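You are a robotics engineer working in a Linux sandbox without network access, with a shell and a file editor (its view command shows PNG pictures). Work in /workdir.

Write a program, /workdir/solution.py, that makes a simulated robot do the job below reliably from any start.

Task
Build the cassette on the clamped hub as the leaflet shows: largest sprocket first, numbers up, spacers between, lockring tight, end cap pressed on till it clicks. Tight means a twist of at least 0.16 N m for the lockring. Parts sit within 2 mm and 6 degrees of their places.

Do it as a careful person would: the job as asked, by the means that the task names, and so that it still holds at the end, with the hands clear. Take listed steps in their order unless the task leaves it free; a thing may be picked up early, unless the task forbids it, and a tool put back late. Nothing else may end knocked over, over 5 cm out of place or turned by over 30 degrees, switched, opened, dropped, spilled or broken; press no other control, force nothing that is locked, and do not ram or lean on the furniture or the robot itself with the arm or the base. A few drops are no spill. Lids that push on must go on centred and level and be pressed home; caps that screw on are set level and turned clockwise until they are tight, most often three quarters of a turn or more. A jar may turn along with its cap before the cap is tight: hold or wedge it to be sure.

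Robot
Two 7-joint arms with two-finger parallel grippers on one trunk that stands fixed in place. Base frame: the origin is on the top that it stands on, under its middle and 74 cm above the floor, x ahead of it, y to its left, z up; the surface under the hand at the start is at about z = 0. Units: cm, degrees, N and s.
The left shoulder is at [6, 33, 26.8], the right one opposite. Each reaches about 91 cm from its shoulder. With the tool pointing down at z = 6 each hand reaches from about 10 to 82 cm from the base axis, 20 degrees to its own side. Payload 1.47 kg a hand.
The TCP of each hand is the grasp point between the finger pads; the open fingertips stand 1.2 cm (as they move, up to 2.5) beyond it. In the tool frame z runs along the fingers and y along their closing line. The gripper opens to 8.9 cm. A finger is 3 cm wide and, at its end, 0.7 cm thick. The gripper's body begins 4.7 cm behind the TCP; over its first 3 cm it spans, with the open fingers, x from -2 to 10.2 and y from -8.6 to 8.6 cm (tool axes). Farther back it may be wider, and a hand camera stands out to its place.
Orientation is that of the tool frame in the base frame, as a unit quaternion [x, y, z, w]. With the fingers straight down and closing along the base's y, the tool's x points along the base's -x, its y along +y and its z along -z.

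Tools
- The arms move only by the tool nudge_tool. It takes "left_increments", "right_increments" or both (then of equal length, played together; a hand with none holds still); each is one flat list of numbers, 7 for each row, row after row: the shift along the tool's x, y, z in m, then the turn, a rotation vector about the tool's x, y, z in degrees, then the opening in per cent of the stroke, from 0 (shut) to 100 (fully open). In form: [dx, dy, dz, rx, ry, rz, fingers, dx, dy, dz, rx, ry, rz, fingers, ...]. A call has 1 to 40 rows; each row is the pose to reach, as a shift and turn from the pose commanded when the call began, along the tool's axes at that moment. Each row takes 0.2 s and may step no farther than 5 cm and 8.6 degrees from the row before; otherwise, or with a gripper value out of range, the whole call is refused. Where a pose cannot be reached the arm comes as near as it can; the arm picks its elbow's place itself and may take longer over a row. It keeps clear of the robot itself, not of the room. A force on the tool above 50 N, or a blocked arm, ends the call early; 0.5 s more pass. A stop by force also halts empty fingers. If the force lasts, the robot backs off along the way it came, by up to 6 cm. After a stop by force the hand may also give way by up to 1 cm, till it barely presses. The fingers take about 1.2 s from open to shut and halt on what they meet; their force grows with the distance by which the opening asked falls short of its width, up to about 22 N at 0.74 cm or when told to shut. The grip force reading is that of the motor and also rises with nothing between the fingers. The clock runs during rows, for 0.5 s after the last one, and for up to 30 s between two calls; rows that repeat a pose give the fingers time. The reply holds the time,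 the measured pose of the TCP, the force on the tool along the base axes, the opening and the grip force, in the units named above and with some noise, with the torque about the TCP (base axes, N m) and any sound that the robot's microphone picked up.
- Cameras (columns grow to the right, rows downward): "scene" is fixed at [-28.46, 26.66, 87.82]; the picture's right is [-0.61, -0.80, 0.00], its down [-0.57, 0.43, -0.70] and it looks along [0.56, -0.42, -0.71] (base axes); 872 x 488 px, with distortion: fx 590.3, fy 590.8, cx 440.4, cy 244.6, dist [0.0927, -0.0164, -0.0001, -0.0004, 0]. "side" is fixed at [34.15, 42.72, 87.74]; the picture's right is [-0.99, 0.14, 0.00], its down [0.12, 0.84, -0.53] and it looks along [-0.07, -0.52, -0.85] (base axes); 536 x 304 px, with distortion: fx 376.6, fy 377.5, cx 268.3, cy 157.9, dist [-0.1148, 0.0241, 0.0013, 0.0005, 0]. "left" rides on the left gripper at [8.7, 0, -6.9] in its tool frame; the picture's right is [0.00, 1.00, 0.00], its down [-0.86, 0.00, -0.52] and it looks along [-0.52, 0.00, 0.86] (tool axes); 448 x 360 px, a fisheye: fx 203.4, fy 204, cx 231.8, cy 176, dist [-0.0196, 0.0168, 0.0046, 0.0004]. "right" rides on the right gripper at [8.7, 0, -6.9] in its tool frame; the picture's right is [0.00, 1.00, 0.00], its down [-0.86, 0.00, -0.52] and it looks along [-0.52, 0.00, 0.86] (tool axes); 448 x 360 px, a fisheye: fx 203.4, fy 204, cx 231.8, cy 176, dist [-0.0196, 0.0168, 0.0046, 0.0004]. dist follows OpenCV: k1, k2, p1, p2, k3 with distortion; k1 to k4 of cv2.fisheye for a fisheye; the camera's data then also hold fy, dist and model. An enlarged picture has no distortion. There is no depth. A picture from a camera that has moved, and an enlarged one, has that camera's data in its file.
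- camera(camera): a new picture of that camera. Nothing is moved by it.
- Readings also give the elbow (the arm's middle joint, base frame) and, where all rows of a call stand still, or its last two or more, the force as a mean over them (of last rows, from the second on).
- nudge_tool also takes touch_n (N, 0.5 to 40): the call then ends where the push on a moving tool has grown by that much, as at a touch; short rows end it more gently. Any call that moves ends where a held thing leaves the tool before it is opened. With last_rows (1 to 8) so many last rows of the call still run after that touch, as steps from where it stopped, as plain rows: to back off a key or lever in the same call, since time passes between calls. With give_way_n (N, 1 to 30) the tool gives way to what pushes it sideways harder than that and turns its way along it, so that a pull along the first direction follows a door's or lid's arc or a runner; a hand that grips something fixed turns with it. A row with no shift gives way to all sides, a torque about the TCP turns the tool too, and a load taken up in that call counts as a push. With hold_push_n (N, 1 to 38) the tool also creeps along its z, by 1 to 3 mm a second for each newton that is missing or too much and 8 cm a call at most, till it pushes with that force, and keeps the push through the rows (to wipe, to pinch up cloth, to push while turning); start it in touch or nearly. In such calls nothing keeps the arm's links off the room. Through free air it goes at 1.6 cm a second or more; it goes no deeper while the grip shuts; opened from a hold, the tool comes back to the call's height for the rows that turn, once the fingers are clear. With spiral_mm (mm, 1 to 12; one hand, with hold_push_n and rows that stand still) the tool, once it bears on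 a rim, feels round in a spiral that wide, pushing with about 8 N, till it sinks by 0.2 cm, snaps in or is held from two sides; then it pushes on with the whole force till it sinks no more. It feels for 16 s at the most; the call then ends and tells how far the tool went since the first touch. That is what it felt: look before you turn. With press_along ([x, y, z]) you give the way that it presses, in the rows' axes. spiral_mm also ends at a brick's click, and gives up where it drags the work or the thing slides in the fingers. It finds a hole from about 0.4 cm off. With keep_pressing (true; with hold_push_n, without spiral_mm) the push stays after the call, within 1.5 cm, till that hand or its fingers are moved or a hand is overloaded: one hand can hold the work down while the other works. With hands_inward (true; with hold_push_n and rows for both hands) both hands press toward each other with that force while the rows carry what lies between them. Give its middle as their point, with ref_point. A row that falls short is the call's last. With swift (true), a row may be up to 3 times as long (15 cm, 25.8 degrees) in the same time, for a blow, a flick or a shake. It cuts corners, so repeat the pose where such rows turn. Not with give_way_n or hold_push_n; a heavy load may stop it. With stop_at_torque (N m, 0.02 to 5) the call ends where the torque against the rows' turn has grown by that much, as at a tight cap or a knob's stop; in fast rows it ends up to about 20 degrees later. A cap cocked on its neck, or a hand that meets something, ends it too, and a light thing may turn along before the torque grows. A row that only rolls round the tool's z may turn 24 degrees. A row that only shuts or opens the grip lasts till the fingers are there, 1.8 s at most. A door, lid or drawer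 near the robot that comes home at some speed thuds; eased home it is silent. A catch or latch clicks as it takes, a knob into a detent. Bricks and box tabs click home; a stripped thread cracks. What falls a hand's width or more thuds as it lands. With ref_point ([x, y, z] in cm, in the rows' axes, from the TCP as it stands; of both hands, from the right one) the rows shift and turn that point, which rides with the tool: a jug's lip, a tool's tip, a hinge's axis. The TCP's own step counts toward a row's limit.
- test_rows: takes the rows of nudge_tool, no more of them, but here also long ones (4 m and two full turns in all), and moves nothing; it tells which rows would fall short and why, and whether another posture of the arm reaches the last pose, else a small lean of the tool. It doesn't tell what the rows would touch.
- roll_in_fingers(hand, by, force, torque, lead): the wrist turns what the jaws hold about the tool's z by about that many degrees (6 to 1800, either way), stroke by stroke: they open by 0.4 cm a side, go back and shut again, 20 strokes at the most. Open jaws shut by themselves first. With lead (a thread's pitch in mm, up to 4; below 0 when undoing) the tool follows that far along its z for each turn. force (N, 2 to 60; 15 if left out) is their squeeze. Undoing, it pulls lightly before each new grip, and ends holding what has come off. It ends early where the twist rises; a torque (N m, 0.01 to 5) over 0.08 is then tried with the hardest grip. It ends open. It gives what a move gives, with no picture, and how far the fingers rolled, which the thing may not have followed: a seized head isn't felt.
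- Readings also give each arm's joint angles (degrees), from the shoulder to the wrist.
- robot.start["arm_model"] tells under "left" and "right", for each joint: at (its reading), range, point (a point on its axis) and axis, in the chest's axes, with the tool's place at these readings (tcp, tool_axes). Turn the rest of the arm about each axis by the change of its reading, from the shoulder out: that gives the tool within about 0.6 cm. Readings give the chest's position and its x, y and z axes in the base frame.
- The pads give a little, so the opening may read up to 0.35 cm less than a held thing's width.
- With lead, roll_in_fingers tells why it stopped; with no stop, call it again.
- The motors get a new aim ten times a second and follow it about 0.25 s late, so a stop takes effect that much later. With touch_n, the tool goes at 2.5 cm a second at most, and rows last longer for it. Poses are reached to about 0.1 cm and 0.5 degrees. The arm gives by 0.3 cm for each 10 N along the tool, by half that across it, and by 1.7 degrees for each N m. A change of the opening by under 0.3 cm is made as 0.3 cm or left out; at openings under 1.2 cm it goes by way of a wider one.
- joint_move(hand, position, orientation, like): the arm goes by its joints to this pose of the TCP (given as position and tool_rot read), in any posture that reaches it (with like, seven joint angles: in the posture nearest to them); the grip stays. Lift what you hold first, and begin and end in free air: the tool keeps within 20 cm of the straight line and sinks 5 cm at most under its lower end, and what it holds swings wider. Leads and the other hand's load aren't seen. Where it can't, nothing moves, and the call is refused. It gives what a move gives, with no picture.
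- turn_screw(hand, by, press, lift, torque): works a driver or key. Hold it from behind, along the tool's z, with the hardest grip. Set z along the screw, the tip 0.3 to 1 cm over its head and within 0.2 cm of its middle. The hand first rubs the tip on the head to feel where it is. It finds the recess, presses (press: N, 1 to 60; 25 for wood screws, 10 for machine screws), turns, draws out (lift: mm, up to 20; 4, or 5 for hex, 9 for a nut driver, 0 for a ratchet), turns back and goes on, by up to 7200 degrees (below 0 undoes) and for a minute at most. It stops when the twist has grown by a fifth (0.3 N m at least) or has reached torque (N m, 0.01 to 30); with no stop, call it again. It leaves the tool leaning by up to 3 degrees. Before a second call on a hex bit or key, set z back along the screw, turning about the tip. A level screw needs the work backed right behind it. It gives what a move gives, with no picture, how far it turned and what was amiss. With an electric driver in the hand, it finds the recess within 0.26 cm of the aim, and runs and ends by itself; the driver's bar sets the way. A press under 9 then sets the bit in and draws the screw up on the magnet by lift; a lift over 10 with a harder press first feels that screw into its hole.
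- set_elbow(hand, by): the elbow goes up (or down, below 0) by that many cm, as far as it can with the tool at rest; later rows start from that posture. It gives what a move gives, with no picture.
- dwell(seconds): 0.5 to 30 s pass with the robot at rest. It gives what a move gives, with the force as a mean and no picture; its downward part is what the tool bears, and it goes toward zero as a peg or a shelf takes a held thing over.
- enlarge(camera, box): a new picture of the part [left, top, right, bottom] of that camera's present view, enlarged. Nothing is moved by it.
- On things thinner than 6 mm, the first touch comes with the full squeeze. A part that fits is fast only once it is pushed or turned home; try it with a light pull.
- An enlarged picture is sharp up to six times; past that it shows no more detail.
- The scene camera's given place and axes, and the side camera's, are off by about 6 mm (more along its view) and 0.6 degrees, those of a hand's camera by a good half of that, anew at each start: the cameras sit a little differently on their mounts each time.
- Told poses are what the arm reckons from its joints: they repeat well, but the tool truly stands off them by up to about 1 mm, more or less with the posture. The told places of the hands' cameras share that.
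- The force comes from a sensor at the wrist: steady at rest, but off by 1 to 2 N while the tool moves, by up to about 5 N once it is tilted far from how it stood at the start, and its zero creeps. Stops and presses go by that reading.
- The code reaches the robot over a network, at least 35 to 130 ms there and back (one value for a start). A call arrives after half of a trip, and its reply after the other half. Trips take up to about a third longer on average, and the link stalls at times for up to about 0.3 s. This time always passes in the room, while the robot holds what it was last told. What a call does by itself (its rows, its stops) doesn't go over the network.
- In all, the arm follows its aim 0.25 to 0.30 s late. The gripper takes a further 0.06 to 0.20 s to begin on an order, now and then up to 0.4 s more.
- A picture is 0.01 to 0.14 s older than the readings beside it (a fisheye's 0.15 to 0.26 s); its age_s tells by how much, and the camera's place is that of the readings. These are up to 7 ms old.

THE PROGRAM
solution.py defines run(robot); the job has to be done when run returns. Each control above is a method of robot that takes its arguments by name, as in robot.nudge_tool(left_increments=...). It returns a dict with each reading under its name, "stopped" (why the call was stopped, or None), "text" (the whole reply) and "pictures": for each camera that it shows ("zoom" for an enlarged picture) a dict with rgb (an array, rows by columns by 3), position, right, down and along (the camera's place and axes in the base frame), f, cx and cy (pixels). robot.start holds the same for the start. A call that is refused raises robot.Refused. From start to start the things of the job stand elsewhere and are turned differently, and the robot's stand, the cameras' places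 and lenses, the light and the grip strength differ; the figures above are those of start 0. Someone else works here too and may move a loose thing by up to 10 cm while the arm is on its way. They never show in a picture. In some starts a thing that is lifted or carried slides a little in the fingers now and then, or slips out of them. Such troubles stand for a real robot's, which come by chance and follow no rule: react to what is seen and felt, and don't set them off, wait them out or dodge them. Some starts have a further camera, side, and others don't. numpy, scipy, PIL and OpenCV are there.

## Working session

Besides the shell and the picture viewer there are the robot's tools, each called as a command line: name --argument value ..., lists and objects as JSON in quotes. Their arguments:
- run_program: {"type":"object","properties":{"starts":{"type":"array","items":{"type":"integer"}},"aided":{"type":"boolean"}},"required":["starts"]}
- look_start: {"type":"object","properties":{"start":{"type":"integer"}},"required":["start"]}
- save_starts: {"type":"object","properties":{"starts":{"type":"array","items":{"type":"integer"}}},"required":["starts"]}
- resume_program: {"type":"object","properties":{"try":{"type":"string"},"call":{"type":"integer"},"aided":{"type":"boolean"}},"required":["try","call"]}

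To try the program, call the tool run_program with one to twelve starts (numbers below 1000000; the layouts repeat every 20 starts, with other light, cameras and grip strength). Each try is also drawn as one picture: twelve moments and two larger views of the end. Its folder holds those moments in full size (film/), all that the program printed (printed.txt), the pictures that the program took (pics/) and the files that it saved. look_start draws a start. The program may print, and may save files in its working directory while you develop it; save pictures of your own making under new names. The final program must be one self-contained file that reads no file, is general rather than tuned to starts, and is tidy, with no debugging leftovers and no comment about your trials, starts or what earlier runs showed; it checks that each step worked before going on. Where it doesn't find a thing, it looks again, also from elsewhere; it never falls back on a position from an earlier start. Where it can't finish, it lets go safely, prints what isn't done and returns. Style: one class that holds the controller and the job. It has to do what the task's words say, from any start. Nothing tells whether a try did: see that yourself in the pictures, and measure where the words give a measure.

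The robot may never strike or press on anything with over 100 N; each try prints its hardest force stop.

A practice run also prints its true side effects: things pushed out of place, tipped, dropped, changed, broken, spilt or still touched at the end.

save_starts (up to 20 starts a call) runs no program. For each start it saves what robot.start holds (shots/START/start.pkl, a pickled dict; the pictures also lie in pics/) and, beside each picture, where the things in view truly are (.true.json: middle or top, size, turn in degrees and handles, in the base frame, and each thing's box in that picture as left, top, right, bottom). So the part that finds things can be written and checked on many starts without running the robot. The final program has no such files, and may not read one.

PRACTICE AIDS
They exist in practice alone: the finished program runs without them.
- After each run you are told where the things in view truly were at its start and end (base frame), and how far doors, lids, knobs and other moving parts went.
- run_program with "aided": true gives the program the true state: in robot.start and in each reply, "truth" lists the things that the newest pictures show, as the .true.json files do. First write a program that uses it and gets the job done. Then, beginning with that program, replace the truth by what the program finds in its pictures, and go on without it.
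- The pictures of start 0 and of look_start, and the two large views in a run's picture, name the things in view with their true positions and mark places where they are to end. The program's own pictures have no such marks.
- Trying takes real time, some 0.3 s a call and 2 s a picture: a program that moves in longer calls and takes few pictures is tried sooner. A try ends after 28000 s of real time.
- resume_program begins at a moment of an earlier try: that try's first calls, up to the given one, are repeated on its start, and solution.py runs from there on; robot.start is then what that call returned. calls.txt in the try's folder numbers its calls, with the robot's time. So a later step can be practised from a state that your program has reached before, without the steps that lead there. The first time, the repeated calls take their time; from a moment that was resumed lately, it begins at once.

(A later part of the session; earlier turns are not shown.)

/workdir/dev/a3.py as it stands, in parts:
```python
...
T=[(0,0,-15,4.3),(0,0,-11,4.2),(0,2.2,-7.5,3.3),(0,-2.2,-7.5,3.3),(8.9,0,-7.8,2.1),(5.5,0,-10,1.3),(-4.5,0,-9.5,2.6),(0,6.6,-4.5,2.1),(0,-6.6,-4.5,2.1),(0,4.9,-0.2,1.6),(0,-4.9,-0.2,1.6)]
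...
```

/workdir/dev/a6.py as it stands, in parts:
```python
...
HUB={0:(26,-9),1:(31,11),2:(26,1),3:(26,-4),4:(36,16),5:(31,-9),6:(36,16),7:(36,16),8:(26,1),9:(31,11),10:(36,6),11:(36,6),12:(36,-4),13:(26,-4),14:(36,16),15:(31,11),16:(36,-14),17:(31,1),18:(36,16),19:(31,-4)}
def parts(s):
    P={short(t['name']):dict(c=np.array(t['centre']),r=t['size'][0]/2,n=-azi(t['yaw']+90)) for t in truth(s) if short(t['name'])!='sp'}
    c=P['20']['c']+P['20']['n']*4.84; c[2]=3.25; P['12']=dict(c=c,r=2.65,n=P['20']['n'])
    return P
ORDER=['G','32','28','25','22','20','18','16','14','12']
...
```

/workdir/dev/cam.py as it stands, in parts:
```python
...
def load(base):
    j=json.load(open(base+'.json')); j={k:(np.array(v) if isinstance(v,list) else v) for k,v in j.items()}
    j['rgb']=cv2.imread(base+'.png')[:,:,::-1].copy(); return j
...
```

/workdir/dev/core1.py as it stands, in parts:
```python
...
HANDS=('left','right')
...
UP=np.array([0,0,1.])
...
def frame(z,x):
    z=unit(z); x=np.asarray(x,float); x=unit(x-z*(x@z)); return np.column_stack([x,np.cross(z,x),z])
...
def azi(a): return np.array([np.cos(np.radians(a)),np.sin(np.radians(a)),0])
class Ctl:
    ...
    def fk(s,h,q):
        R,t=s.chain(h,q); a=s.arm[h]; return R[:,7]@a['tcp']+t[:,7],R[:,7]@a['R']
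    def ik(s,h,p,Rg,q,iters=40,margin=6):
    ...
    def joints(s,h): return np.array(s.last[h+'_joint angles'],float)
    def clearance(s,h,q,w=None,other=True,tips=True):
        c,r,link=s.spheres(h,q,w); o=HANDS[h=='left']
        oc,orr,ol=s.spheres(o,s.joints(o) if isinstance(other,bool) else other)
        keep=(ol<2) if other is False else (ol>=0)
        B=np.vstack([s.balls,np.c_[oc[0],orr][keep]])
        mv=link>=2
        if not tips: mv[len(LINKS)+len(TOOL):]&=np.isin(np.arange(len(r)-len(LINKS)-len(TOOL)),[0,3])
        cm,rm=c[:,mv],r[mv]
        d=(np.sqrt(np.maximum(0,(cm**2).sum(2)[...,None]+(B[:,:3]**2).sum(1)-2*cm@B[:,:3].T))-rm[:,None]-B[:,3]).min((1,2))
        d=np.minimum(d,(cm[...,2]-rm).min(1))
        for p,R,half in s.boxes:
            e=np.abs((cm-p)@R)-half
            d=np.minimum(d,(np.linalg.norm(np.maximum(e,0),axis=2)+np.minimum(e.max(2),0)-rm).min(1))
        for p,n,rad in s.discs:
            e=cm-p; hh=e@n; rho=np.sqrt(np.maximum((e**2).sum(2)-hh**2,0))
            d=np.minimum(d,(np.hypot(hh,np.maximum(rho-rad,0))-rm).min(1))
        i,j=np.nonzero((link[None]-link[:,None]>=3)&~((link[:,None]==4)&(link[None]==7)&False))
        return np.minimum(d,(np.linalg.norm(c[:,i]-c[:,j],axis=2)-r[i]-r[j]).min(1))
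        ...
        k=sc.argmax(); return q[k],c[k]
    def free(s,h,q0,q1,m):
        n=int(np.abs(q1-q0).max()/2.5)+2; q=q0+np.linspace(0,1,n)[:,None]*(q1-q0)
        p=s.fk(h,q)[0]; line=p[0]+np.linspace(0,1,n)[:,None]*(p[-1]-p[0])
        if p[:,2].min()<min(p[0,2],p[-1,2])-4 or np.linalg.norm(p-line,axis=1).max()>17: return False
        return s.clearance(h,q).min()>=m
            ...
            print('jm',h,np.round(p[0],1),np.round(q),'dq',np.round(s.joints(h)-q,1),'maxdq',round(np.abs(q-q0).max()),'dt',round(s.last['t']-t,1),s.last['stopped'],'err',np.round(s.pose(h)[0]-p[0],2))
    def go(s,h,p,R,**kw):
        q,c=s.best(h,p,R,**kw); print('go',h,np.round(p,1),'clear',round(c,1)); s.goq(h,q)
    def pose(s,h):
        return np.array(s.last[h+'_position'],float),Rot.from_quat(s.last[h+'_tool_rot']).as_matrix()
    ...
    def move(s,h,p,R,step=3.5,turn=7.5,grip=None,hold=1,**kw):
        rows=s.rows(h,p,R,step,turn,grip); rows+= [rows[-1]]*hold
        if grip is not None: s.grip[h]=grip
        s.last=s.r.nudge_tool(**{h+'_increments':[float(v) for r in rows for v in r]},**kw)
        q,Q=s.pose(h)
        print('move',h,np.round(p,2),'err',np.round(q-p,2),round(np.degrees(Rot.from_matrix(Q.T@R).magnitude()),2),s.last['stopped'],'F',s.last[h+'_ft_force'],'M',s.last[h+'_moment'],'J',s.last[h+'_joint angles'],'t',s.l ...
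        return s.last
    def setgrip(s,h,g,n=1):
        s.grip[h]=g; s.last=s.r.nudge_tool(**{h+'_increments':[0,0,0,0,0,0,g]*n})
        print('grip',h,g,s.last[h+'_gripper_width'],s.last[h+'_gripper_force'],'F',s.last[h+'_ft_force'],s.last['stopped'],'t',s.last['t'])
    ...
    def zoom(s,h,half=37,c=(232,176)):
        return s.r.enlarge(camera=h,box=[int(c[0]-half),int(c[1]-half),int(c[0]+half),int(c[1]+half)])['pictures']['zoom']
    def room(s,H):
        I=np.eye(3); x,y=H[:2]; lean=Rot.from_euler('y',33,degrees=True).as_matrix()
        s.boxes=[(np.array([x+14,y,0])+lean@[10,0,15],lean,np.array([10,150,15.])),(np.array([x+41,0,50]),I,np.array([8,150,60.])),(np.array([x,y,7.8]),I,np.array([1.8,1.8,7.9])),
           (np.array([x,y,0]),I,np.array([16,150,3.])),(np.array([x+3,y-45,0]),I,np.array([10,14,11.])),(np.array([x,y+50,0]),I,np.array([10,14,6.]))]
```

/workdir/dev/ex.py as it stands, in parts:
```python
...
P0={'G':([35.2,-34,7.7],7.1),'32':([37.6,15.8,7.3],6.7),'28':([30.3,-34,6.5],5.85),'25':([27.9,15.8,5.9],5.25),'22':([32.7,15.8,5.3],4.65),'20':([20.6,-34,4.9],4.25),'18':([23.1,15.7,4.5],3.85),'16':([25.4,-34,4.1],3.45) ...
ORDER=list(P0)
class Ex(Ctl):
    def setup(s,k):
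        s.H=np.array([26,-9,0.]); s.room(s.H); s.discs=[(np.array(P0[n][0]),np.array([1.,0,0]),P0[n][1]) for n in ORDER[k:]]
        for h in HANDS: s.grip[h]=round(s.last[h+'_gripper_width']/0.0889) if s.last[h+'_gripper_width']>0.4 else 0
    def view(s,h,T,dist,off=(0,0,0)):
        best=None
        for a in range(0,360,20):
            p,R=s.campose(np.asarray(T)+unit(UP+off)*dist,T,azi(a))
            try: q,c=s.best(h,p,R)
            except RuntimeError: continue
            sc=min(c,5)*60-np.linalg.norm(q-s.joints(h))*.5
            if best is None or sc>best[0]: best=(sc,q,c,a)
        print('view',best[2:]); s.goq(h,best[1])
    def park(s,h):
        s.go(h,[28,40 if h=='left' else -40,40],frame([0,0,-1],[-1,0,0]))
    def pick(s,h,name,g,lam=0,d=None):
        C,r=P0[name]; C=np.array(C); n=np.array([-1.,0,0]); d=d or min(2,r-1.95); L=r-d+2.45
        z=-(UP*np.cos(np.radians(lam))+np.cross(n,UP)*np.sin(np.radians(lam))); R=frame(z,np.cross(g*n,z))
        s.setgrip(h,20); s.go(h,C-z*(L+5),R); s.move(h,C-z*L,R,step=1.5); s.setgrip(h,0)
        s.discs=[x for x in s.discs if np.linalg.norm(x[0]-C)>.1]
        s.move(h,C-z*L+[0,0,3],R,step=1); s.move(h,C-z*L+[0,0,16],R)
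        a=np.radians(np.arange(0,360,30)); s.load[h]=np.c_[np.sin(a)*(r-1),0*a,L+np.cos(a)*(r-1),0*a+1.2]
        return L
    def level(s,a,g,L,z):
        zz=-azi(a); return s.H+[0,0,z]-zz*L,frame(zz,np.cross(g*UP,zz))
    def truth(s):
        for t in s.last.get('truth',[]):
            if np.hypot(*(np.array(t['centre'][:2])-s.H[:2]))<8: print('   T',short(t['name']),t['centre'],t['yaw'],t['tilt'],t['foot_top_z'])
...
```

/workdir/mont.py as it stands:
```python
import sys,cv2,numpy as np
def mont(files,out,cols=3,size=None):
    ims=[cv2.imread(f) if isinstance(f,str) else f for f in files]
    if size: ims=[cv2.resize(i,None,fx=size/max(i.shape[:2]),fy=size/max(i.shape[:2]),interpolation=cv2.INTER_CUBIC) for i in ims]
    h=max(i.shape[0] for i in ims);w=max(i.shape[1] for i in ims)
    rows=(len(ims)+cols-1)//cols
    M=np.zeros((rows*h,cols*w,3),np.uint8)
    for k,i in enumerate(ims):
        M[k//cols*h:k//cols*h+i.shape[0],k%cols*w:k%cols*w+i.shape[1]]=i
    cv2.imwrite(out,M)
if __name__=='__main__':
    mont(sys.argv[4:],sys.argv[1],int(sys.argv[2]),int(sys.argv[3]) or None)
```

run_program --starts '[0]' --aided true

```text
start 0: the program crashed; ended at 19 s after 10 calls; force stops 0; side effects: spoke guard is still touched; picture: runs/007_start0/film.png
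truly, at the start (base frame, cm): spoke guard middle [35.2, -34.0, 7.7], turned -90.0 degrees; shiny thirty-two-tooth sprocket middle [37.6, 15.8, 7.3], turned -90.0 degrees; sprocket spacer middle [12.4, 4.3, 2.7], turned -90.0 degrees; shiny twenty-eight-tooth sprocket middle [30.3, -34.0, 6.5], turned -90.0 degrees; sprocket spacer middle [11.9, -20.6, 2.7], turned -93.0 degrees; shiny twenty-five-tooth sprocket middle [27.9, 15.8, 5.9], turned -90.0 degrees; sprocket spacer middle [18.8, 4.2, 2.7], turned -90.0 degrees; shiny twenty-two-tooth sprocket middle [32.7, 15.8, 5.3], turned -90.0 degrees; sprocket spacer middle [18.3, -20.9, 2.7], turned -93.0 degrees; shiny twenty-tooth sprocket middle [20.6, -34.0, 4.9], turned -90.0 degrees; sprocket spacer middle [25.2, 4.2, 2.7], turned -90.0 degrees; shiny eighteen-tooth sprocket middle [23.1, 15.7, 4.5], turned -90.0 degrees; sprocket spacer middle [24.7, -21.2, 2.7], turned -93.0 degrees; shiny sixteen-tooth sprocket middle [25.4, -34.0, 4.1], turned -90.0 degrees; sprocket spacer middle [31.6, 4.2, 2.7], turned -90.0 degrees; shiny fourteen-tooth sprocket middle [18.2, 15.7, 3.7], turned -90.0 degrees
truly, at the end (base frame, cm): spoke guard middle [-51.6, -72.0, 41.3], turned -64.0 degrees; shiny thirty-two-tooth sprocket middle [37.6, 15.8, 7.3], turned -90.0 degrees; sprocket spacer middle [12.4, 4.3, 2.7], turned -90.0 degrees; shiny twenty-eight-tooth sprocket middle [30.3, -34.0, 6.5], turned -90.0 degrees; sprocket spacer middle [11.9, -20.6, 2.7], turned -93.0 degrees; shiny twenty-five-tooth sprocket middle [27.9, 15.8, 5.9], turned -90.0 degrees; sprocket spacer middle [18.8, 4.2, 2.7], turned -90.0 degrees; shiny twenty-two-tooth sprocket middle [32.7, 15.8, 5.3], turned -90.0 degrees; sprocket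 spacer middle [18.3, -20.9, 2.7], turned -93.0 degrees; shiny twenty-tooth sprocket middle [20.6, -34.0, 4.9], turned -90.0 degrees; sprocket spacer middle [25.2, 4.2, 2.7], turned -90.0 degrees; shiny eighteen-tooth sprocket middle [23.1, 15.7, 4.5], turned -90.0 degrees; sprocket spacer middle [24.7, -21.2, 2.7], turned -93.0 degrees; shiny sixteen-tooth sprocket middle [25.4, -34.0, 4.1], turned -90.0 degrees; sprocket spacer middle [31.6, 4.2, 2.7], turned -90.0 degrees; shiny fourteen-tooth sprocket middle [18.2, 15.7, 3.7], turned -90.0 degrees
40 40] clear 13.9
jm left [28. 40. 40.] [  59.  -64.  -30.  122.  -29.  116. -149.] dq [-0.7  0.1 -0.1  0.1  0.3 -0.4 -0.5] maxdq 62 dt 2.0 None err [ 0.01  0.05 -0.06]
grip right 20 1.73 0.1 F [0.1, 0.1, -0.1] None t 3.9
go right [ 35.2 -34.   20.2] clear 3.0
jm right [ 35.2 -34.   20.3] [-29. -38.  24. 152.  16.  65.  74.] dq [ 0.1  0.2  0.1 -0.2 -0.3  0.1  0.4] maxdq 68 dt 2.3 None err [-0.02  0.03 -0.02]
move right [ 35.2  -34.    15.25] err [ 0.01 -0.04  0.04] 0.49 None F [0.1, -0.1, 0.1] M [0.01, 0.02, 0.0] J [-28.1, -33.4, 25.9, 157.4, 17.6, 54.4, 73.3] t 7.8
grip right 0 0.25 19.0 F [-1.4, -0.2, 0.0] None t 9.2
move right [ 35.2  -34.    18.25] err [ 0.    0.04 -0.01] 0.44 None F [0.2, -0.2, -0.4] M [0.03, 0.03, -0.01] J [-27.9, -36.7, 24.4, 154.5, 16.7, 60.4, 73.5] t 10.6
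move right [ 35.2  -34.    31.25] err [ 0.03  0.02 -0.03] 0.23 None F [0.0, -0.3, -0.4] M [0.05, 0.01, 0.0] J [-29.1, -39.7, 19.4, 135.2, 12.3, 83.0, 74.8] t 12.2
go right [ 18.9 -11.6  19. ] clear 3.6
jm right [ 19.2 -71.1  46. ] [-59. -32. -10. 117.  -1.  68.   5.] dq [ 1.4 -0.  -0.8 -0.2 -0.7  0.4  0.6] maxdq 70 dt 4.1 None err [ 0.05  0.07 -0.04]
jm right [-46.  -68.4  44.8] [-97.  -6. -50. 117. -32.   6. -49.] dq [ 3.2 -0.5 -3.  -0.1 -0.9  0.3  0.4] maxdq 63 dt 3.0 None err [ 0.09 -0.03 -0.01]
Traceback (most recent call last):
  File "solution.py", line 187, in run
    p,R=c.level(200,1,L,19); c.go('right',p,R); c.truth()
                             ~~~~^^^^^^^^^^^^^
  File "solution.py", line 117, in go
    q,c=s.best(h,p,R,**kw); print('go',h,np.round(p,1),'clear',round(c,1)); s.goq(h,q)
                                                                            ~~~~~^^^^^
  File "solution.py", line 114, in goq
    s.last=s.r.joint_move(hand=h,position=[float(v) for v in p[0]],orientation=[float(v) for v in Rot.from_matrix(R[0]).as_quat()],like=[float(v) for v in q])
           ~~~~~~~~~~~~~~^^^^^^^^^^^^^^^^^^^^^^^^^^^^^^^^^^^^^^^^^^^^^^^^^^^^^^^^^^^^^^^^^^^^^^^^^^^^^^^^^^^^^^^^^^^^^^^^^^^^^^^^^^^^^^^^^^^^^^^^^^^^^^^^^^^^^
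Refused: it found no way there; nothing moved
```

```bash
cd /workdir/dev; python3 - <<'E'
s=open('core1.py').read()
a=s.index('    def free(');b=s.index('    def go(s,h')
s=s[:a]+'''    def line(s,q0,q1,step=3):
        return q0+np.linspace(0,1,int(np.abs(q1-q0).max()/step)+2)[:,None]*(q1-q0)
    def free(s,h,q0,q1,m):
        return s.clearance(h,s.line(q0,q1,12)).min()>=m and s.clearance(h,s.line(q0,q1)).min()>=m
    def route(s,h,q0,goal,m=2.0,effort=600):
        m=min(m,s.clearance(h,[q0,goal]).min()-0.3); a=s.arm[h]['rng']
        if s.free(h,q0,goal,m): return [goal]
        cost=lambda P: sum(np.linalg.norm(b-a) for a,b in zip(P,P[1:]))
        V=np.clip(q0+s.rng.uniform(.1,.9,(300,1))*(goal-q0)+s.rng.normal(0,1,(300,7))*s.rng.uniform(8,45,(300,1)),a[:,0]+6,a[:,1]-6)
        V=V[s.clearance(h,V)>m+.5]
        for v in sorted(V,key=lambda v:cost([q0,v,goal]))[:120]:
            if s.free(h,q0,v,m) and s.free(h,v,goal,m): return [v,goal]
        trees=[([q0],[-1]),([goal],[-1])]
        for it in range(effort):
            A,B=trees[it%2],trees[1-it%2]
            x=np.clip(q0+s.rng.uniform()*(goal-q0)+s.rng.normal(0,25+it/15,7),a[:,0]+6,a[:,1]-6)
            i=np.linalg.norm(np.array(A[0])-x,axis=1).argmin(); d=x-A[0][i]; x=A[0][i]+d*min(1,30/np.abs(d).max())
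            if not s.free(h,A[0][i],x,m): continue
            A[0].append(x);A[1].append(i); j=np.linalg.norm(np.array(B[0])-x,axis=1).argmin()
            if s.free(h,x,B[0][j],m):
                def back(T,k): return [] if k<0 else [T[0][k]]+back(T,T[1][k])
                path=back(A,len(A[0])-1)[::-1]+back(B,j); path=path[::-1] if it%2 else path
                out=[];i=0
                while i<len(path)-1:
                    i=next(j for j in range(len(path)-1,i,-1) if j==i+1 or s.free(h,path[i],path[j],m)); out.append(path[i])
                return out
        return None
    def hops(s,h,q0,q1):
        p=s.fk(h,s.line(q0,q1))[0]; line=p[0]+np.linspace(0,1,len(p))[:,None]*(p[-1]-p[0])
        if p[:,2].min()>min(p[0,2],p[-1,2])-3.5 and np.linalg.norm(p-line,axis=1).max()<16: return [q1]
        return s.hops(h,q0,(q0+q1)/2)+s.hops(h,(q0+q1)/2,q1)
    def goq(s,h,goal):
        path=s.route(h,s.joints(h),goal,effort=1500)
        for w in path:
          for q in s.hops(h,s.joints(h),w):
            p,R=s.fk(h,q); t=s.last['t']; q0=s.joints(h)
            print('jm',h,np.round(p[0],1),np.round(q),'cl',round(s.clearance(h,s.line(q0,q)).min(),1),end=' ')
            s.last=s.r.joint_move(hand=h,position=[float(v) for v in p[0]],orientation=[float(v) for v in Rot.from_matrix(R[0]).as_quat()],like=[float(v) for v in q])
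            print('dq',np.abs(s.joints(h)-q).max().round(1),'maxdq',round(np.abs(q-q0).max()),'dt',round(s.last['t']-t,1),s.last['stopped'],'err',np.round(s.pose(h)[0]-p[0],2))
    def stations(s,h,tracks,w,n=40,other=True):
        """tracks: list of pose lists; returns (index, posture at first pose, posture at the last, penalty)"""
        idx=np.repeat(np.arange(len(tracks)),n)
        q=s.rng.uniform([-150,-70,-120,40,-170,0,-170],[150,90,120,170,170,150,170],(len(idx),7)); q[::n]=s.joints(h)
        cl=np.full(len(idx),99.); lim=cl.copy(); a=s.arm[h]['rng']; first=q
        for k in range(len(tracks[0])):
            p=np.array([t[k][0] for t in tracks])[idx]; R=np.array([t[k][1] for t in tracks])[idx]
            q2,ok=s.ik(h,p,R,q,40 if k==0 else 8)
            if k: ok&=np.abs(q2-q).max(1)<35
            q=q2
            if k==0: first=q
            idx,q,first,cl,lim=idx[ok],q[ok],first[ok],cl[ok],lim[ok]
            if not len(q): return idx,q,q,cl,cl
            cl=np.minimum(cl,s.clearance(h,q,w=w,other=other,tips=k==0)); lim=np.minimum(lim,np.minimum(q-a[:,0],a[:,1]-q).min(1))
        pen=40*np.maximum(0,4-cl)+4*np.maximum(0,20-lim)
        ok=cl>0.5
        return idx[ok],first[ok],q[ok],pen[ok],cl[ok]
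'''+s[b:]
s=s.replace("d=np.minimum(d,(cm[...,2]-rm).min(1))","d=np.minimum(d,(cm[...,2]-rm).min(1)); d=np.minimum(d,(c[:,link==7,0]+15).min(1))")
open('core1.py','w').write(s)
E
cat > a7.py <<'E'
from a6 import *
np.set_printoptions(suppress=True,linewidth=200)
for s in map(int,sys.argv[1:]):
    st=pickle.load(open(f'shots/{s}/start.pkl','rb'));c=Ctl(None,st);H=np.array([*HUB[s],0.]);c.room(H);P=parts(s)
    print('start',s,H)
    for k,name in enumerate(ORDER):
        if name not in('G','32','20','14','12'): continue
        c.discs=[(P[n]['c'],P[n]['n'],P[n]['r']) for n in ORDER[k+1:]]
        p=P[name]; L=p['r']-min(2,p['r']-1.95)+2.45
        for h in HANDS:
            t0=time.time()
            pk=[(lam,g) for lam in range(-40,41,10) for g in (1,-1)]; tr=[]
            for lam,g in pk:
                z=-(UP*np.cos(np.radians(lam))+np.cross(p['n'],UP)*np.sin(np.radians(lam))); R=frame(z,np.cross(g*p['n'],z)); T=p['c']-z*L
                tr.append([(T+[0,0,15],R),(T+[0,0,7],R),(T,R)])
            i1,q1,_,pen1,c1=c.stations(h,tr,1.8,other=False)
            pl=[(a,g) for a in range(90,271,10) for g in (1,-1)]; tr=[]
            for a,g in pl:
                z=-azi(a); R=frame(z,np.cross(g*UP,z)); T=H-z*L
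                tr.append([(T+[0,0,21],R),(T+[0,0,15],R),(T+[0,0,11.3+.43*k],R),(T+[0,0,11.3+.43*k]-z*3,R)])
            i2,q2,_,pen2,c2=c.stations(h,tr,.8,other=False)
            if not len(i1) or not len(i2): print(name,h,'none',len(i1),len(i2)); continue
            A=np.array(pk)[i1];B=np.array(pl)[i2]
            ok=(A[:,1,None]==B[None,:,1])&(((B[None,:,0]-180-A[:,0,None])%40==0)|(name=='G'))
            cost=np.where(ok,np.linalg.norm(q1[:,None]-q2[None],axis=2)+pen1[:,None]+pen2[None],1e9)
            i,j=np.unravel_index(cost.argmin(),cost.shape)
            print(f'{name:>2} {h:5}',round(cost[i,j]),A[i],B[j],q1[i].round(),q2[j].round(),c1[i].round(1),c2[j].round(1),round(time.time()-t0,1))
E
python3 a7.py 0 2 4 9 13
```

```text
start 0 [26. -9.  0.]
 G left  211 [20  1] [200   1] [ 55.  35.  13.  64.   1.  64. -26.] [  83.   39.   25.  101.  -73.  123. -123.] 6.1 2.3 0.4
 G right 185 [40  1] [130   1] [ 51. -23. -14. 133. -35.  97. 134.] [ 82.  31.  14. 110. -46. 125.  69.] 5.9 1.9 0.4
32 left  170 [-30  -1] [190  -1] [ 41.  -3.   5. 111. -20.  94. 139.] [ 58.  44.  57. 114. -88. 133.  61.] 6.3 3.0 0.4
32 right 190 [-10   1] [130   1] [ 65.  12. -12.  94.   9.  66. 140.] [101.  30.  -8. 112. -42. 118.  62.] 7.1 2.1 0.4
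20 left  204 [20  1] [200   1] [ 61.  26.  19.  88.  -5.  48. -11.] [  81.   36.   24.  105.  -73.  119. -123.] 3.5 3.2 0.5
20 right 269 [40  1] [140   1] [ 33. -50.  16. 158. -18.  98. 132.] [ 69.  24.  29. 124. -53. 121.  72.] 3.9 1.5 0.5
14 left  183 [-30   1] [190   1] [ 45. -25.  22. 140.  -4.  91. -27.] [  64.   35.   44.  117.  -84.  122. -120.] 5.0 3.0 0.5
14 right 146 [20 -1] [120  -1] [ 39.  39.  58.  78. -30. 100.   7.] [ 34.  61.  69. 102. -53. 156. -80.] 4.3 3.1 0.5
12 left  331 [40  1] [100   1] [114.  19. -33. 113.  53.  16. -51.] [ 120.  -69.  -90.  161.  144.   28. -134.] 1.0 3.2 0.5
12 right 539 [40  1] [100   1] [ 13. -20.  42. 152. 168. -75. -34.] [-71. -49. 139.  95. -21. 122.  47.] 0.6 3.2 0.5
start 2 [26.  1.  0.]
 G left  244 [10 -1] [220  -1] [ 73.  24. -17.  76.  13.  72. 145.] [105.  36.  -8. 102. -48. 118.  57.] 6.1 1.0 0.5
 G right 165 [40  1] [150   1] [ 49. -10.  -2. 121. -27.  99. 140.] [ 75.  37.  32. 107. -64. 128.  65.] 5.9 2.6 0.5
32 left  234 [ 0 -1] [220  -1] [-64. -54.  52. 127.  40.  93.  67.] [-22. -87.  99. 108.  -0.  90.   9.] 5.2 0.7 0.5
32 right 198 [-30   1] [150   1] [ 11.  21.  48.  99.   3.  43. 140.] [ 71.  38.  37. 107. -65. 130.  66.] 4.2 2.7 0.4
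20 left  221 [ 0 -1] [220  -1] [100.  26. -32.  84.  14.  74. 157.] [100.  33.  -4. 108. -51. 116.  58.] 5.3 2.0 0.4
20 right 276 [10  1] [150   1] [ 89. -68. -28. 154. -28. 102. 167.] [ 58.  41.  50. 111. -70. 135.  69.] 5.3 3.1 0.5
14 left  280 [-40   1] [220   1] [ 55. -26.   6. 146. -15.  97. -25.] [  94.   32.    2.  108.  -52.  118. -120.] 2.4 1.9 0.5
14 right 188 [10  1] [150   1] [104.  42. -45.  66.  24.  92. 151.] [ 80.  31.  21. 113. -62. 120.  63.] 5.0 3.1 0.4
12 left  211 [30  1] [210   1] [ 54.   1.  26. 129.  14.  21. -22.] [  67.   32.   36.  117.  -64.  125. -112.] 4.7 2.8 0.4
12 right 291 [40  1] [140   1] [ 32. -38.  35. 150.  -2.  97. 145.] [102.  35.  -7. 103. -51. 116.  56.] 5.3 1.2 0.4
start 4 [36. 16.  0.]
 G left  164 [-10   1] [230   1] [ 17.  51.  73.  54. -53. 110. -23.] [ 20.  47.  69. 123. -68. 143. -99.] 6.1 2.6 0.5
 G right 175 [20 -1] [180  -1] [ 60.  15. -23.  87. -10.  91. -51.] [  94.   28.   -1.  116.  -87.   91. -126.] 6.1 2.6 0.5
32 left  124 [-30   1] [230   1] [ 47. -17. -33. 125. -38.  82. -64.] [  80.   20.   -0.  128.  -55.  110. -116.] 7.5 3.0 0.5
32 right 195 [-40  -1] [180  -1] [ 28.  59.  60.  56. -35.  48. -22.] [  62.   32.   35.  117.  -99.  106. -127.] 7.4 3.0 0.4
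20 left  110 [30  1] [90  1] [ 153.   35. -116.  133.   67.   62.  -87.] [ 117.   -7. -142.  149.   66.   97.  -65.] 5.2 3.1 0.5
20 right 149 [40  1] [180   1] [100.  16. -47. 104. -12.  97. 144.] [103.  28. -15. 117. -86.  84.  54.] 5.1 3.4 0.5
14 left  134 [30  1] [90  1] [ 29. -75. -58. 147. -25.  92. -87.] [ 70. -52. -95. 154.  39.  61. -42.] 5.4 3.2 0.5
14 right 193 [-40  -1] [180  -1] [ 65.  32.  10.  91.  18.  20. -33.] [  98.   28.  -10.  117.  -88.   85. -126.] 4.7 3.2 0.4
12 left  114 [30 -1] [90 -1] [ -2. -29.  52. 142.  61.  48. 101.] [-29.   5.   4. 149.  68. 100. 114.] 4.5 3.2 0.4
12 right 158 [40  1] [180   1] [ 91.   9. -29. 111. -14.  96. 154.] [103.  28. -16. 117. -87.  83.  54.] 5.8 3.2 0.4
start 9 [31. 11.  0.]
 G left  164 [-10   1] [230   1] [ 34.  41.  43.  54. -31. 103. -24.] [  43.   40.   52.  113.  -59.  137. -102.] 6.1 2.6 0.4
 G right 167 [40 -1] [170  -1] [ 55.  14.  -7.  94. -24. 104. -40.] [  81.   31.   21.  113.  -80.  110. -124.] 5.9 2.6 0.4
32 left  134 [-30   1] [230   1] [ 27. -16.  -7. 127. -30.  81. -63.] [  65.   29.   25.  116.  -53.  124. -111.] 6.0 3.0 0.4
32 right 287 [-40  -1] [220  -1] [ 12.  49.  65.  82. -35.  38. -15.] [  44.  -10.   41.  164. -131.   69. -103.] 5.4 1.5 0.4
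20 left  157 [10  1] [230   1] [ 90.  -2. -26. 118.   5.  54. -30.] [  92.   24.   -8.  122.  -49.  112. -118.] 5.3 3.1 0.4
20 right 156 [30 -1] [170  -1] [ 57. -11.   2. 127. -14.  91. -27.] [  83.   29.   15.  115.  -81.  105. -124.] 5.2 3.3 0.4
14 left  173 [30  1] [90  1] [   3.  -57.  -38.  156.   -3.   86. -109.] [ 15.  -6. -32. 162.  72.  94. -67.] 5.4 3.2 0.4
14 right 184 [-10  -1] [170  -1] [ 66.  43.  17.  58. -10.  70.  -9.] [  85.   29.   13.  115.  -81.  104. -125.] 5.2 3.2 0.4
12 left  116 [30  1] [90  1] [ -5. -38.  64. 139.  69.  51. -73.] [-38.  -5.  21. 162.  74.  99. -68.] 5.1 3.2 0.4
12 right 168 [30 -1] [170  -1] [ 52. -15.  12. 134. -10.  89. -24.] [  81.   29.   17.  115.  -82.  106. -124.] 4.5 3.2 0.4
start 13 [26. -4.  0.]
 G left  209 [10 -1] [210  -1] [ 58.  37.   7.  56.   0.  79. 152.] [ 92.  37.  12. 101. -61. 121.  58.] 6.1 2.1 0.4
 G right 193 [40  1] [140   1] [ 45. -14.  -5. 125. -30.  96. 136.] [ 80.  33.  22. 108. -54. 126.  67.] 5.9 1.7 0.4
32 left  215 [-20  -1] [200  -1] [  7. -18.  25. 123.  -9.  85. 127.] [ 58.  45.  56. 112. -78. 137.  67.] 7.2 2.0 0.4
32 right 196 [0 1] [140   1] [ 55.  30.   8.  65.  -4.  85. 147.] [ 83.  32.  17. 109. -53. 124.  66.] 7.8 2.0 0.4
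20 left  202 [20 -1] [200  -1] [ 91.  16. -19. 102.  16.  45. 153.] [ 63.  36.  45. 116. -75. 127.  65.] 5.3 3.1 0.4
20 right 168 [40  1] [140   1] [ 37. -36.  16. 149. -16.  96. 142.] [ 72.  31.  27. 113. -56. 125.  68.] 5.2 3.0 0.4
14 left  206 [-20  -1] [200  -1] [ 28. -47.  28. 150.   7.  89. 139.] [ 63.  35.  45. 116. -75. 126.  65.] 4.5 3.2 0.4
14 right 168 [ 0 -1] [100  -1] [ 51.  13.  30. 102.  -7.  67. -12.] [  64.   53.   22.   73.  -40.  146. -106.] 4.2 3.2 0.4
12 left  206 [20  1] [200   1] [ 59.  14.  21. 107.  -1.  39. -12.] [  71.   31.   34.  117.  -72.  121. -117.] 3.8 2.9 0.4
12 right 193 [40  1] [140   1] [ 48. -40.  15. 155. -11.  99. 149.] [ 69.  32.  31. 113. -57. 126.  69.] 4.4 3.1 0.4
```

```bash
cd /workdir/dev; python3 - <<'E'
s=open('ex.py').read()
a=s.index('    def pick(');b=s.index('    def level(')
s=s[:a]+'''    def pick(s,h,name,d=None):
        C,r=P0[name]; C=np.array(C); n=np.array([-1.,0,0]); d=d or min(2,r-1.95); L=r-d+2.45; k=ORDER.index(name)
        s.discs=[x for x in s.discs if np.linalg.norm(x[0]-C)>.1]
        pk=[(lam,g) for lam in range(-40,41,10) for g in (1,-1)]; t1=[]
        for lam,g in pk:
            z=-(UP*np.cos(np.radians(lam))+np.cross(n,UP)*np.sin(np.radians(lam))); R=frame(z,np.cross(g*n,z)); T=C-z*L
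            t1.append([(T+[0,0,15],R),(T+[0,0,7],R),(T,R)])
        i1,q1,_,pen1,c1=s.stations(h,t1,1.8)
        pl=[(a,g) for a in range(90,271,10) for g in (1,-1)]; t2=[]
        for a,g in pl:
            z=-azi(a); R=frame(z,np.cross(g*UP,z)); T=s.H-z*L
            t2.append([(T+[0,0,21],R),(T+[0,0,15],R),(T+[0,0,11.3+.43*k],R),(T+[0,0,11.3+.43*k]-z*3,R)])
        i2,q2,_,pen2,c2=s.stations(h,t2,.8)
        A=np.array(pk)[i1];B=np.array(pl)[i2]
        ok=(A[:,1,None]==B[None,:,1])&(((B[None,:,0]-180-A[:,0,None])%40==0)|(name=='G'))
        cost=np.where(ok,np.linalg.norm(q1[:,None]-q2[None],axis=2)+pen1[:,None]+pen2[None],1e9)
        i,j=np.unravel_index(cost.argmin(),cost.shape); print('plan',name,h,A[i],B[j],cost[i,j],c1[i],c2[j])
        T,R=t1[i1[i]][-1]
        s.setgrip(h,20); s.goq(h,q1[i]); s.move(h,T+[0,0,5],R); s.move(h,T,R,step=1.5); s.setgrip(h,0)
        s.move(h,T+[0,0,3],R,step=1); s.move(h,T+[0,0,15],R)
        a=np.radians(np.arange(0,360,30)); s.load[h]=np.c_[np.sin(a)*(r-1),0*a,L+np.cos(a)*(r-1),0*a+1.2]
        s.goq(h,q2[j])
        return B[j][0],B[j][1],L
'''+s[b:]
open('ex.py','w').write(s)
E
cat > e3.py <<'E'
def run(robot):
    c=Ex(robot); c.setup(0)
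    c.park('left')
    a,g,L=c.pick('right','G'); c.truth()
    p,R=c.level(a,g,L,16.5); c.move('right',p,R,step=1)
    c.view('left',c.H+[0,0,14.2],19)
    p,R=c.level(a,g,L,14.7); c.move('right',p,R,step=1); c.zoom('left',37); c.truth()
    p,R=c.level(a,g,L,11); c.move('right',p,R,step=.3,touch_n=4); c.zoom('left',85); c.truth()
E
cat core1.py ex.py e3.py > ../solution.py
```

```text
(no output)
```

run_program --starts '[0]' --aided true

```text
start 0: the program ran to its end; ended at 27 s after 15 calls; force stops 0; side effects: spoke guard is still touched; picture: runs/008_start0/film.png
truly, at the start (base frame, cm): spoke guard middle [35.2, -34.0, 7.7], turned -90.0 degrees; shiny thirty-two-tooth sprocket middle [37.6, 15.8, 7.3], turned -90.0 degrees; sprocket spacer middle [12.4, 4.3, 2.7], turned -90.0 degrees; shiny twenty-eight-tooth sprocket middle [30.3, -34.0, 6.5], turned -90.0 degrees; sprocket spacer middle [11.9, -20.6, 2.7], turned -93.0 degrees; shiny twenty-five-tooth sprocket middle [27.9, 15.8, 5.9], turned -90.0 degrees; sprocket spacer middle [18.8, 4.2, 2.7], turned -90.0 degrees; shiny twenty-two-tooth sprocket middle [32.7, 15.8, 5.3], turned -90.0 degrees; sprocket spacer middle [18.3, -20.9, 2.7], turned -93.0 degrees; shiny twenty-tooth sprocket middle [20.6, -34.0, 4.9], turned -90.0 degrees; sprocket spacer middle [25.2, 4.2, 2.7], turned -90.0 degrees; shiny eighteen-tooth sprocket middle [23.1, 15.7, 4.5], turned -90.0 degrees; sprocket spacer middle [24.7, -21.2, 2.7], turned -93.0 degrees; shiny sixteen-tooth sprocket middle [25.4, -34.0, 4.1], turned -90.0 degrees; sprocket spacer middle [31.6, 4.2, 2.7], turned -90.0 degrees; shiny fourteen-tooth sprocket middle [18.2, 15.7, 3.7], turned -90.0 degrees
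truly, at the end (base frame, cm): spoke guard middle [26.0, -9.0, 11.0], turned 10.0 degrees; shiny thirty-two-tooth sprocket middle [37.6, 15.8, 7.3], turned -90.0 degrees; sprocket spacer middle [12.4, 4.3, 2.7], turned -90.0 degrees; shiny twenty-eight-tooth sprocket middle [30.3, -34.0, 6.5], turned -90.0 degrees; sprocket spacer middle [11.9, -20.6, 2.7], turned -93.0 degrees; shiny twenty-five-tooth sprocket middle [27.9, 15.8, 5.9], turned -90.0 degrees; sprocket spacer middle [18.8, 4.2, 2.7], turned -90.0 degrees; shiny twenty-two-tooth sprocket middle [32.7, 15.8, 5.3], turned -90.0 degrees; sprocket spacer middle [18.3, -20.9, 2.7], turned -93.0 degrees; shiny twenty-tooth sprocket middle [20.7, -34.0, 4.9], turned -90.0 degrees; sprocket spacer middle [25.2, 4.2, 2.7], turned -90.0 degrees; shiny eighteen-tooth sprocket middle [23.1, 15.7, 4.5], turned -90.0 degrees; sprocket spacer middle [24.7, -21.2, 2.7], turned -93.0 degrees; shiny sixteen-tooth sprocket middle [25.4, -34.0, 4.1], turned -90.0 degrees; sprocket spacer middle [31.6, 4.2, 2.7], turned -90.0 degrees; shiny fourteen-tooth sprocket middle [18.2, 15.7, 3.7], turned -90.0 degrees
go left [28 40 40] clear 13.9
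jm left [28. 40. 40.] [  59.  -64.  -30.  122.  -29.  116. -149.] cl 13.9 dq 0.6 maxdq 62 dt 2.2 None err [-0.04  0.03 -0.04]
plan G right [30  1] [130   1] 194.21515968357994 6.01097043359431 1.9145480979694698
grip right 20 1.73 0.1 F [0.1, 0.0, 0.0] None t 4.5
jm right [ 35.2 -30.2  29.2] [ 71. -36. -33. 133. -39. 101. 137.] cl 14.3 dq 5.9 maxdq 127 dt 3.2 None err [-0.01  0.06 -0.03]
move right [ 35.2  -30.22  19.24] err [-0.01 -0.05  0.03] 0.32 None F [0.5, 0.7, -0.8] M [-0.15, 0.06, -0.01] J [65.6, -29.1, -36.0, 145.8, -40.7, 82.3, 140.3] t 9.1
move right [ 35.2  -30.22  14.24] err [ 0.01  0.01 -0.05] 0.44 None F [0.4, 0.5, -0.9] M [-0.13, 0.03, 0.0] J [64.8, -23.2, -38.7, 150.8, -42.7, 71.4, 142.9] t 10.7
grip right 0 0.25 18.6 F [-1.5, 0.4, -0.9] None t 12.1
move right [ 35.2  -30.22  17.24] err [0.02 0.05 0.07] 0.3 None F [0.4, 0.5, -1.2] M [-0.13, 0.05, 0.0] J [65.3, -27.4, -37.1, 148.0, -41.6, 78.1, 141.8] t 13.7
move right [ 35.2  -30.22  29.24] err [ 0.01 -0.01  0.05] 0.23 None F [0.3, 0.2, -1.4] M [-0.1, 0.03, 0.0] J [65.5, -33.8, -29.3, 133.6, -37.5, 98.4, 135.2] t 15.3
jm right [21.1 -3.2 21. ] [101.  30.  -8. 112. -42. 118.  62.] cl 4.2 dq 2.5 maxdq 73 dt 2.6 None err [-0.02  0.02 -0.01]
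   T G [26.0, -8.9, 20.9] 10.0 0 [20.7, 21.1]
move right [21.15 -3.22 16.5 ] err [-0.02 -0.02 -0.01] 0.18 None F [-4.1, 3.2, -2.5] M [-0.27, -0.28, 0.3] J [98.3, 35.7, -5.3, 110.6, -40.5, 115.1, 66.4] t 19.7
view (np.float64(3.819326142155111), 40)
jm left [29.  -6.5 22.8] [  61.   -1.  -15.  122.   34.   66. -110.] cl 3.8 dq 1.4 maxdq 63 dt 2.5 None err [-0.02  0.03 -0.08]
move right [21.15 -3.22 14.7 ] err [0.   0.03 0.01] 0.15 None F [-4.1, 3.4, -2.5] M [-0.26, -0.28, 0.28] J [98.0, 38.2, -5.1, 109.9, -40.0, 113.7, 67.6] t 23.4
   T G [26.0, -8.9, 14.7] 10.0 0 [14.6, 14.8]
move right [21.15 -3.22 11.  ] err [ 0.04  0.01 -0.04] 0.52 None F [-3.9, 3.3, -2.5] M [-0.27, -0.28, 0.27] J [97.3, 43.7, -4.9, 107.8, -38.8, 111.1, 69.9] t 26.9
   T G [26.0, -9.0, 11.0] 10.0 0 [10.8, 11.1]
```

```bash
cd /workdir; cat > last.sh <<'E'
#!/bin/bash
# montage of the zoom pictures of the newest run
d=${1:-$(ls -d runs/* | tail -1)}
python3 mont.py v/a.png ${2:-3} ${3:-800} $(ls $d/pics/*.png | grep -v '/000_')
E
chmod +x last.sh; ./last.sh runs/008_start0 2 900
```

```text
(no output)
```

View /workdir/v/a.png

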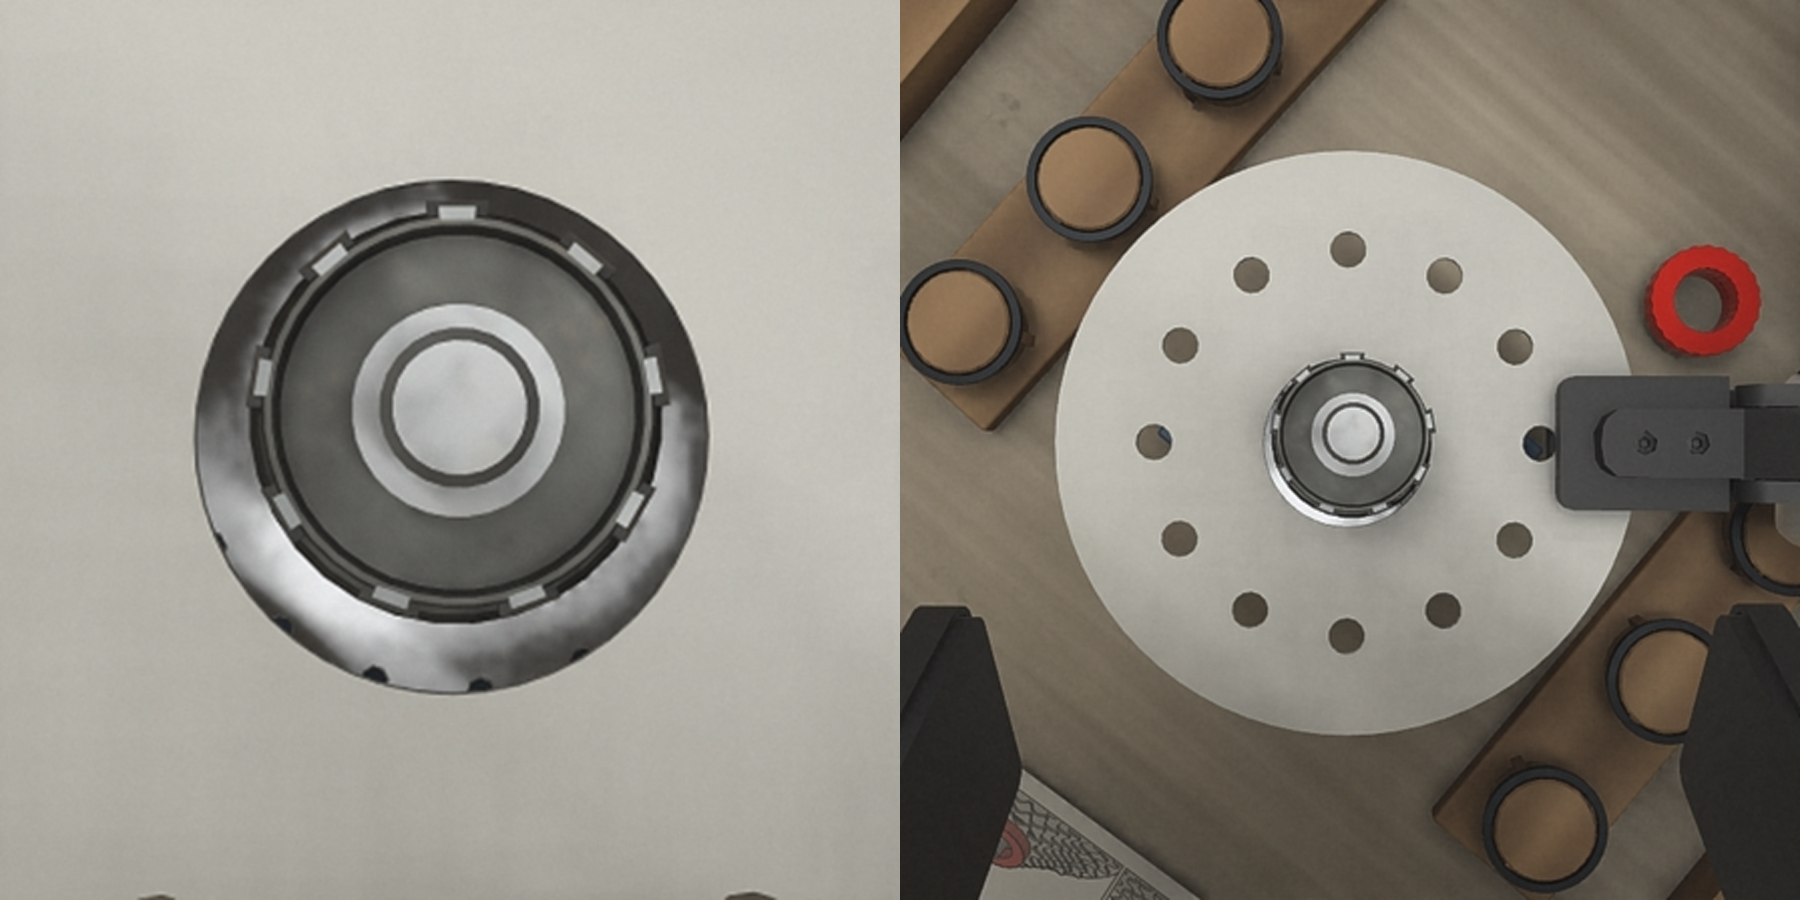

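```bash
cd /workdir/dev; cat ../runs/008_start0/calls.txt | tail -3; cat > e3.py <<'E'
def run(robot):
    c=Ex(robot); c.setup(1); print(list(robot.start))
    a,g,L=130,1,7.1-2+2.45
    p,R=c.level(a,g,L,10.0); c.move('right',p,R,step=.2,touch_n=3); c.truth()
    c.setgrip('right',8); c.zoom('left',85); c.truth()
    p,R=c.pose('right'); c.move('right',p-R[:,2]*3.5,R,step=1);  c.zoom('left',85); c.truth()
    p,R=c.pose('right'); c.move('right',p+[0,0,10],R); 
    c.discs.append((c.H+[0,0,9.8],UP,7.1))
    c.park('left');c.park('right'); c.setgrip('right',100)
    a,g,L=c.pick('left','32'); c.truth()
    p,R=c.level(a,g,L,16.5); c.move('left',p,R,step=1)
    c.view('right',c.H+[0,0,14.2],19)
    p,R=c.level(a,g,L,14.7); c.move('left',p,R,step=1); c.zoom('right',37);c.zoom('right',85); c.truth()
E
sed -i "s/    def truth(s):/    def truth(s,z=None):/; s/for t in s.last.get('truth',\[\]):/for t in s.seen.get('truth',[]) if s.seen else s.last.get('truth',[]):/" ex.py
python3 - <<'E'
s=open('ex.py').read()
s=s.replace("class Ex(Ctl):\n","""class Ex(Ctl):
    seen=None
    def zoom(s,h,half=37,c=(232,176)):
        r=s.r.enlarge(camera=h,box=[int(c[0]-half),int(c[1]-half),int(c[0]+half),int(c[1]+half)]); s.last=dict(s.last,truth=r.get('truth',[])); return r['pictures']['zoom']
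""")
open('ex.py','w').write(s)
E
cat core1.py ex.py e3.py > ../solution.py
```

```text
13 23.5 s enlarge
14 26.9 s nudge_tool
15 27.0 s enlarge
```

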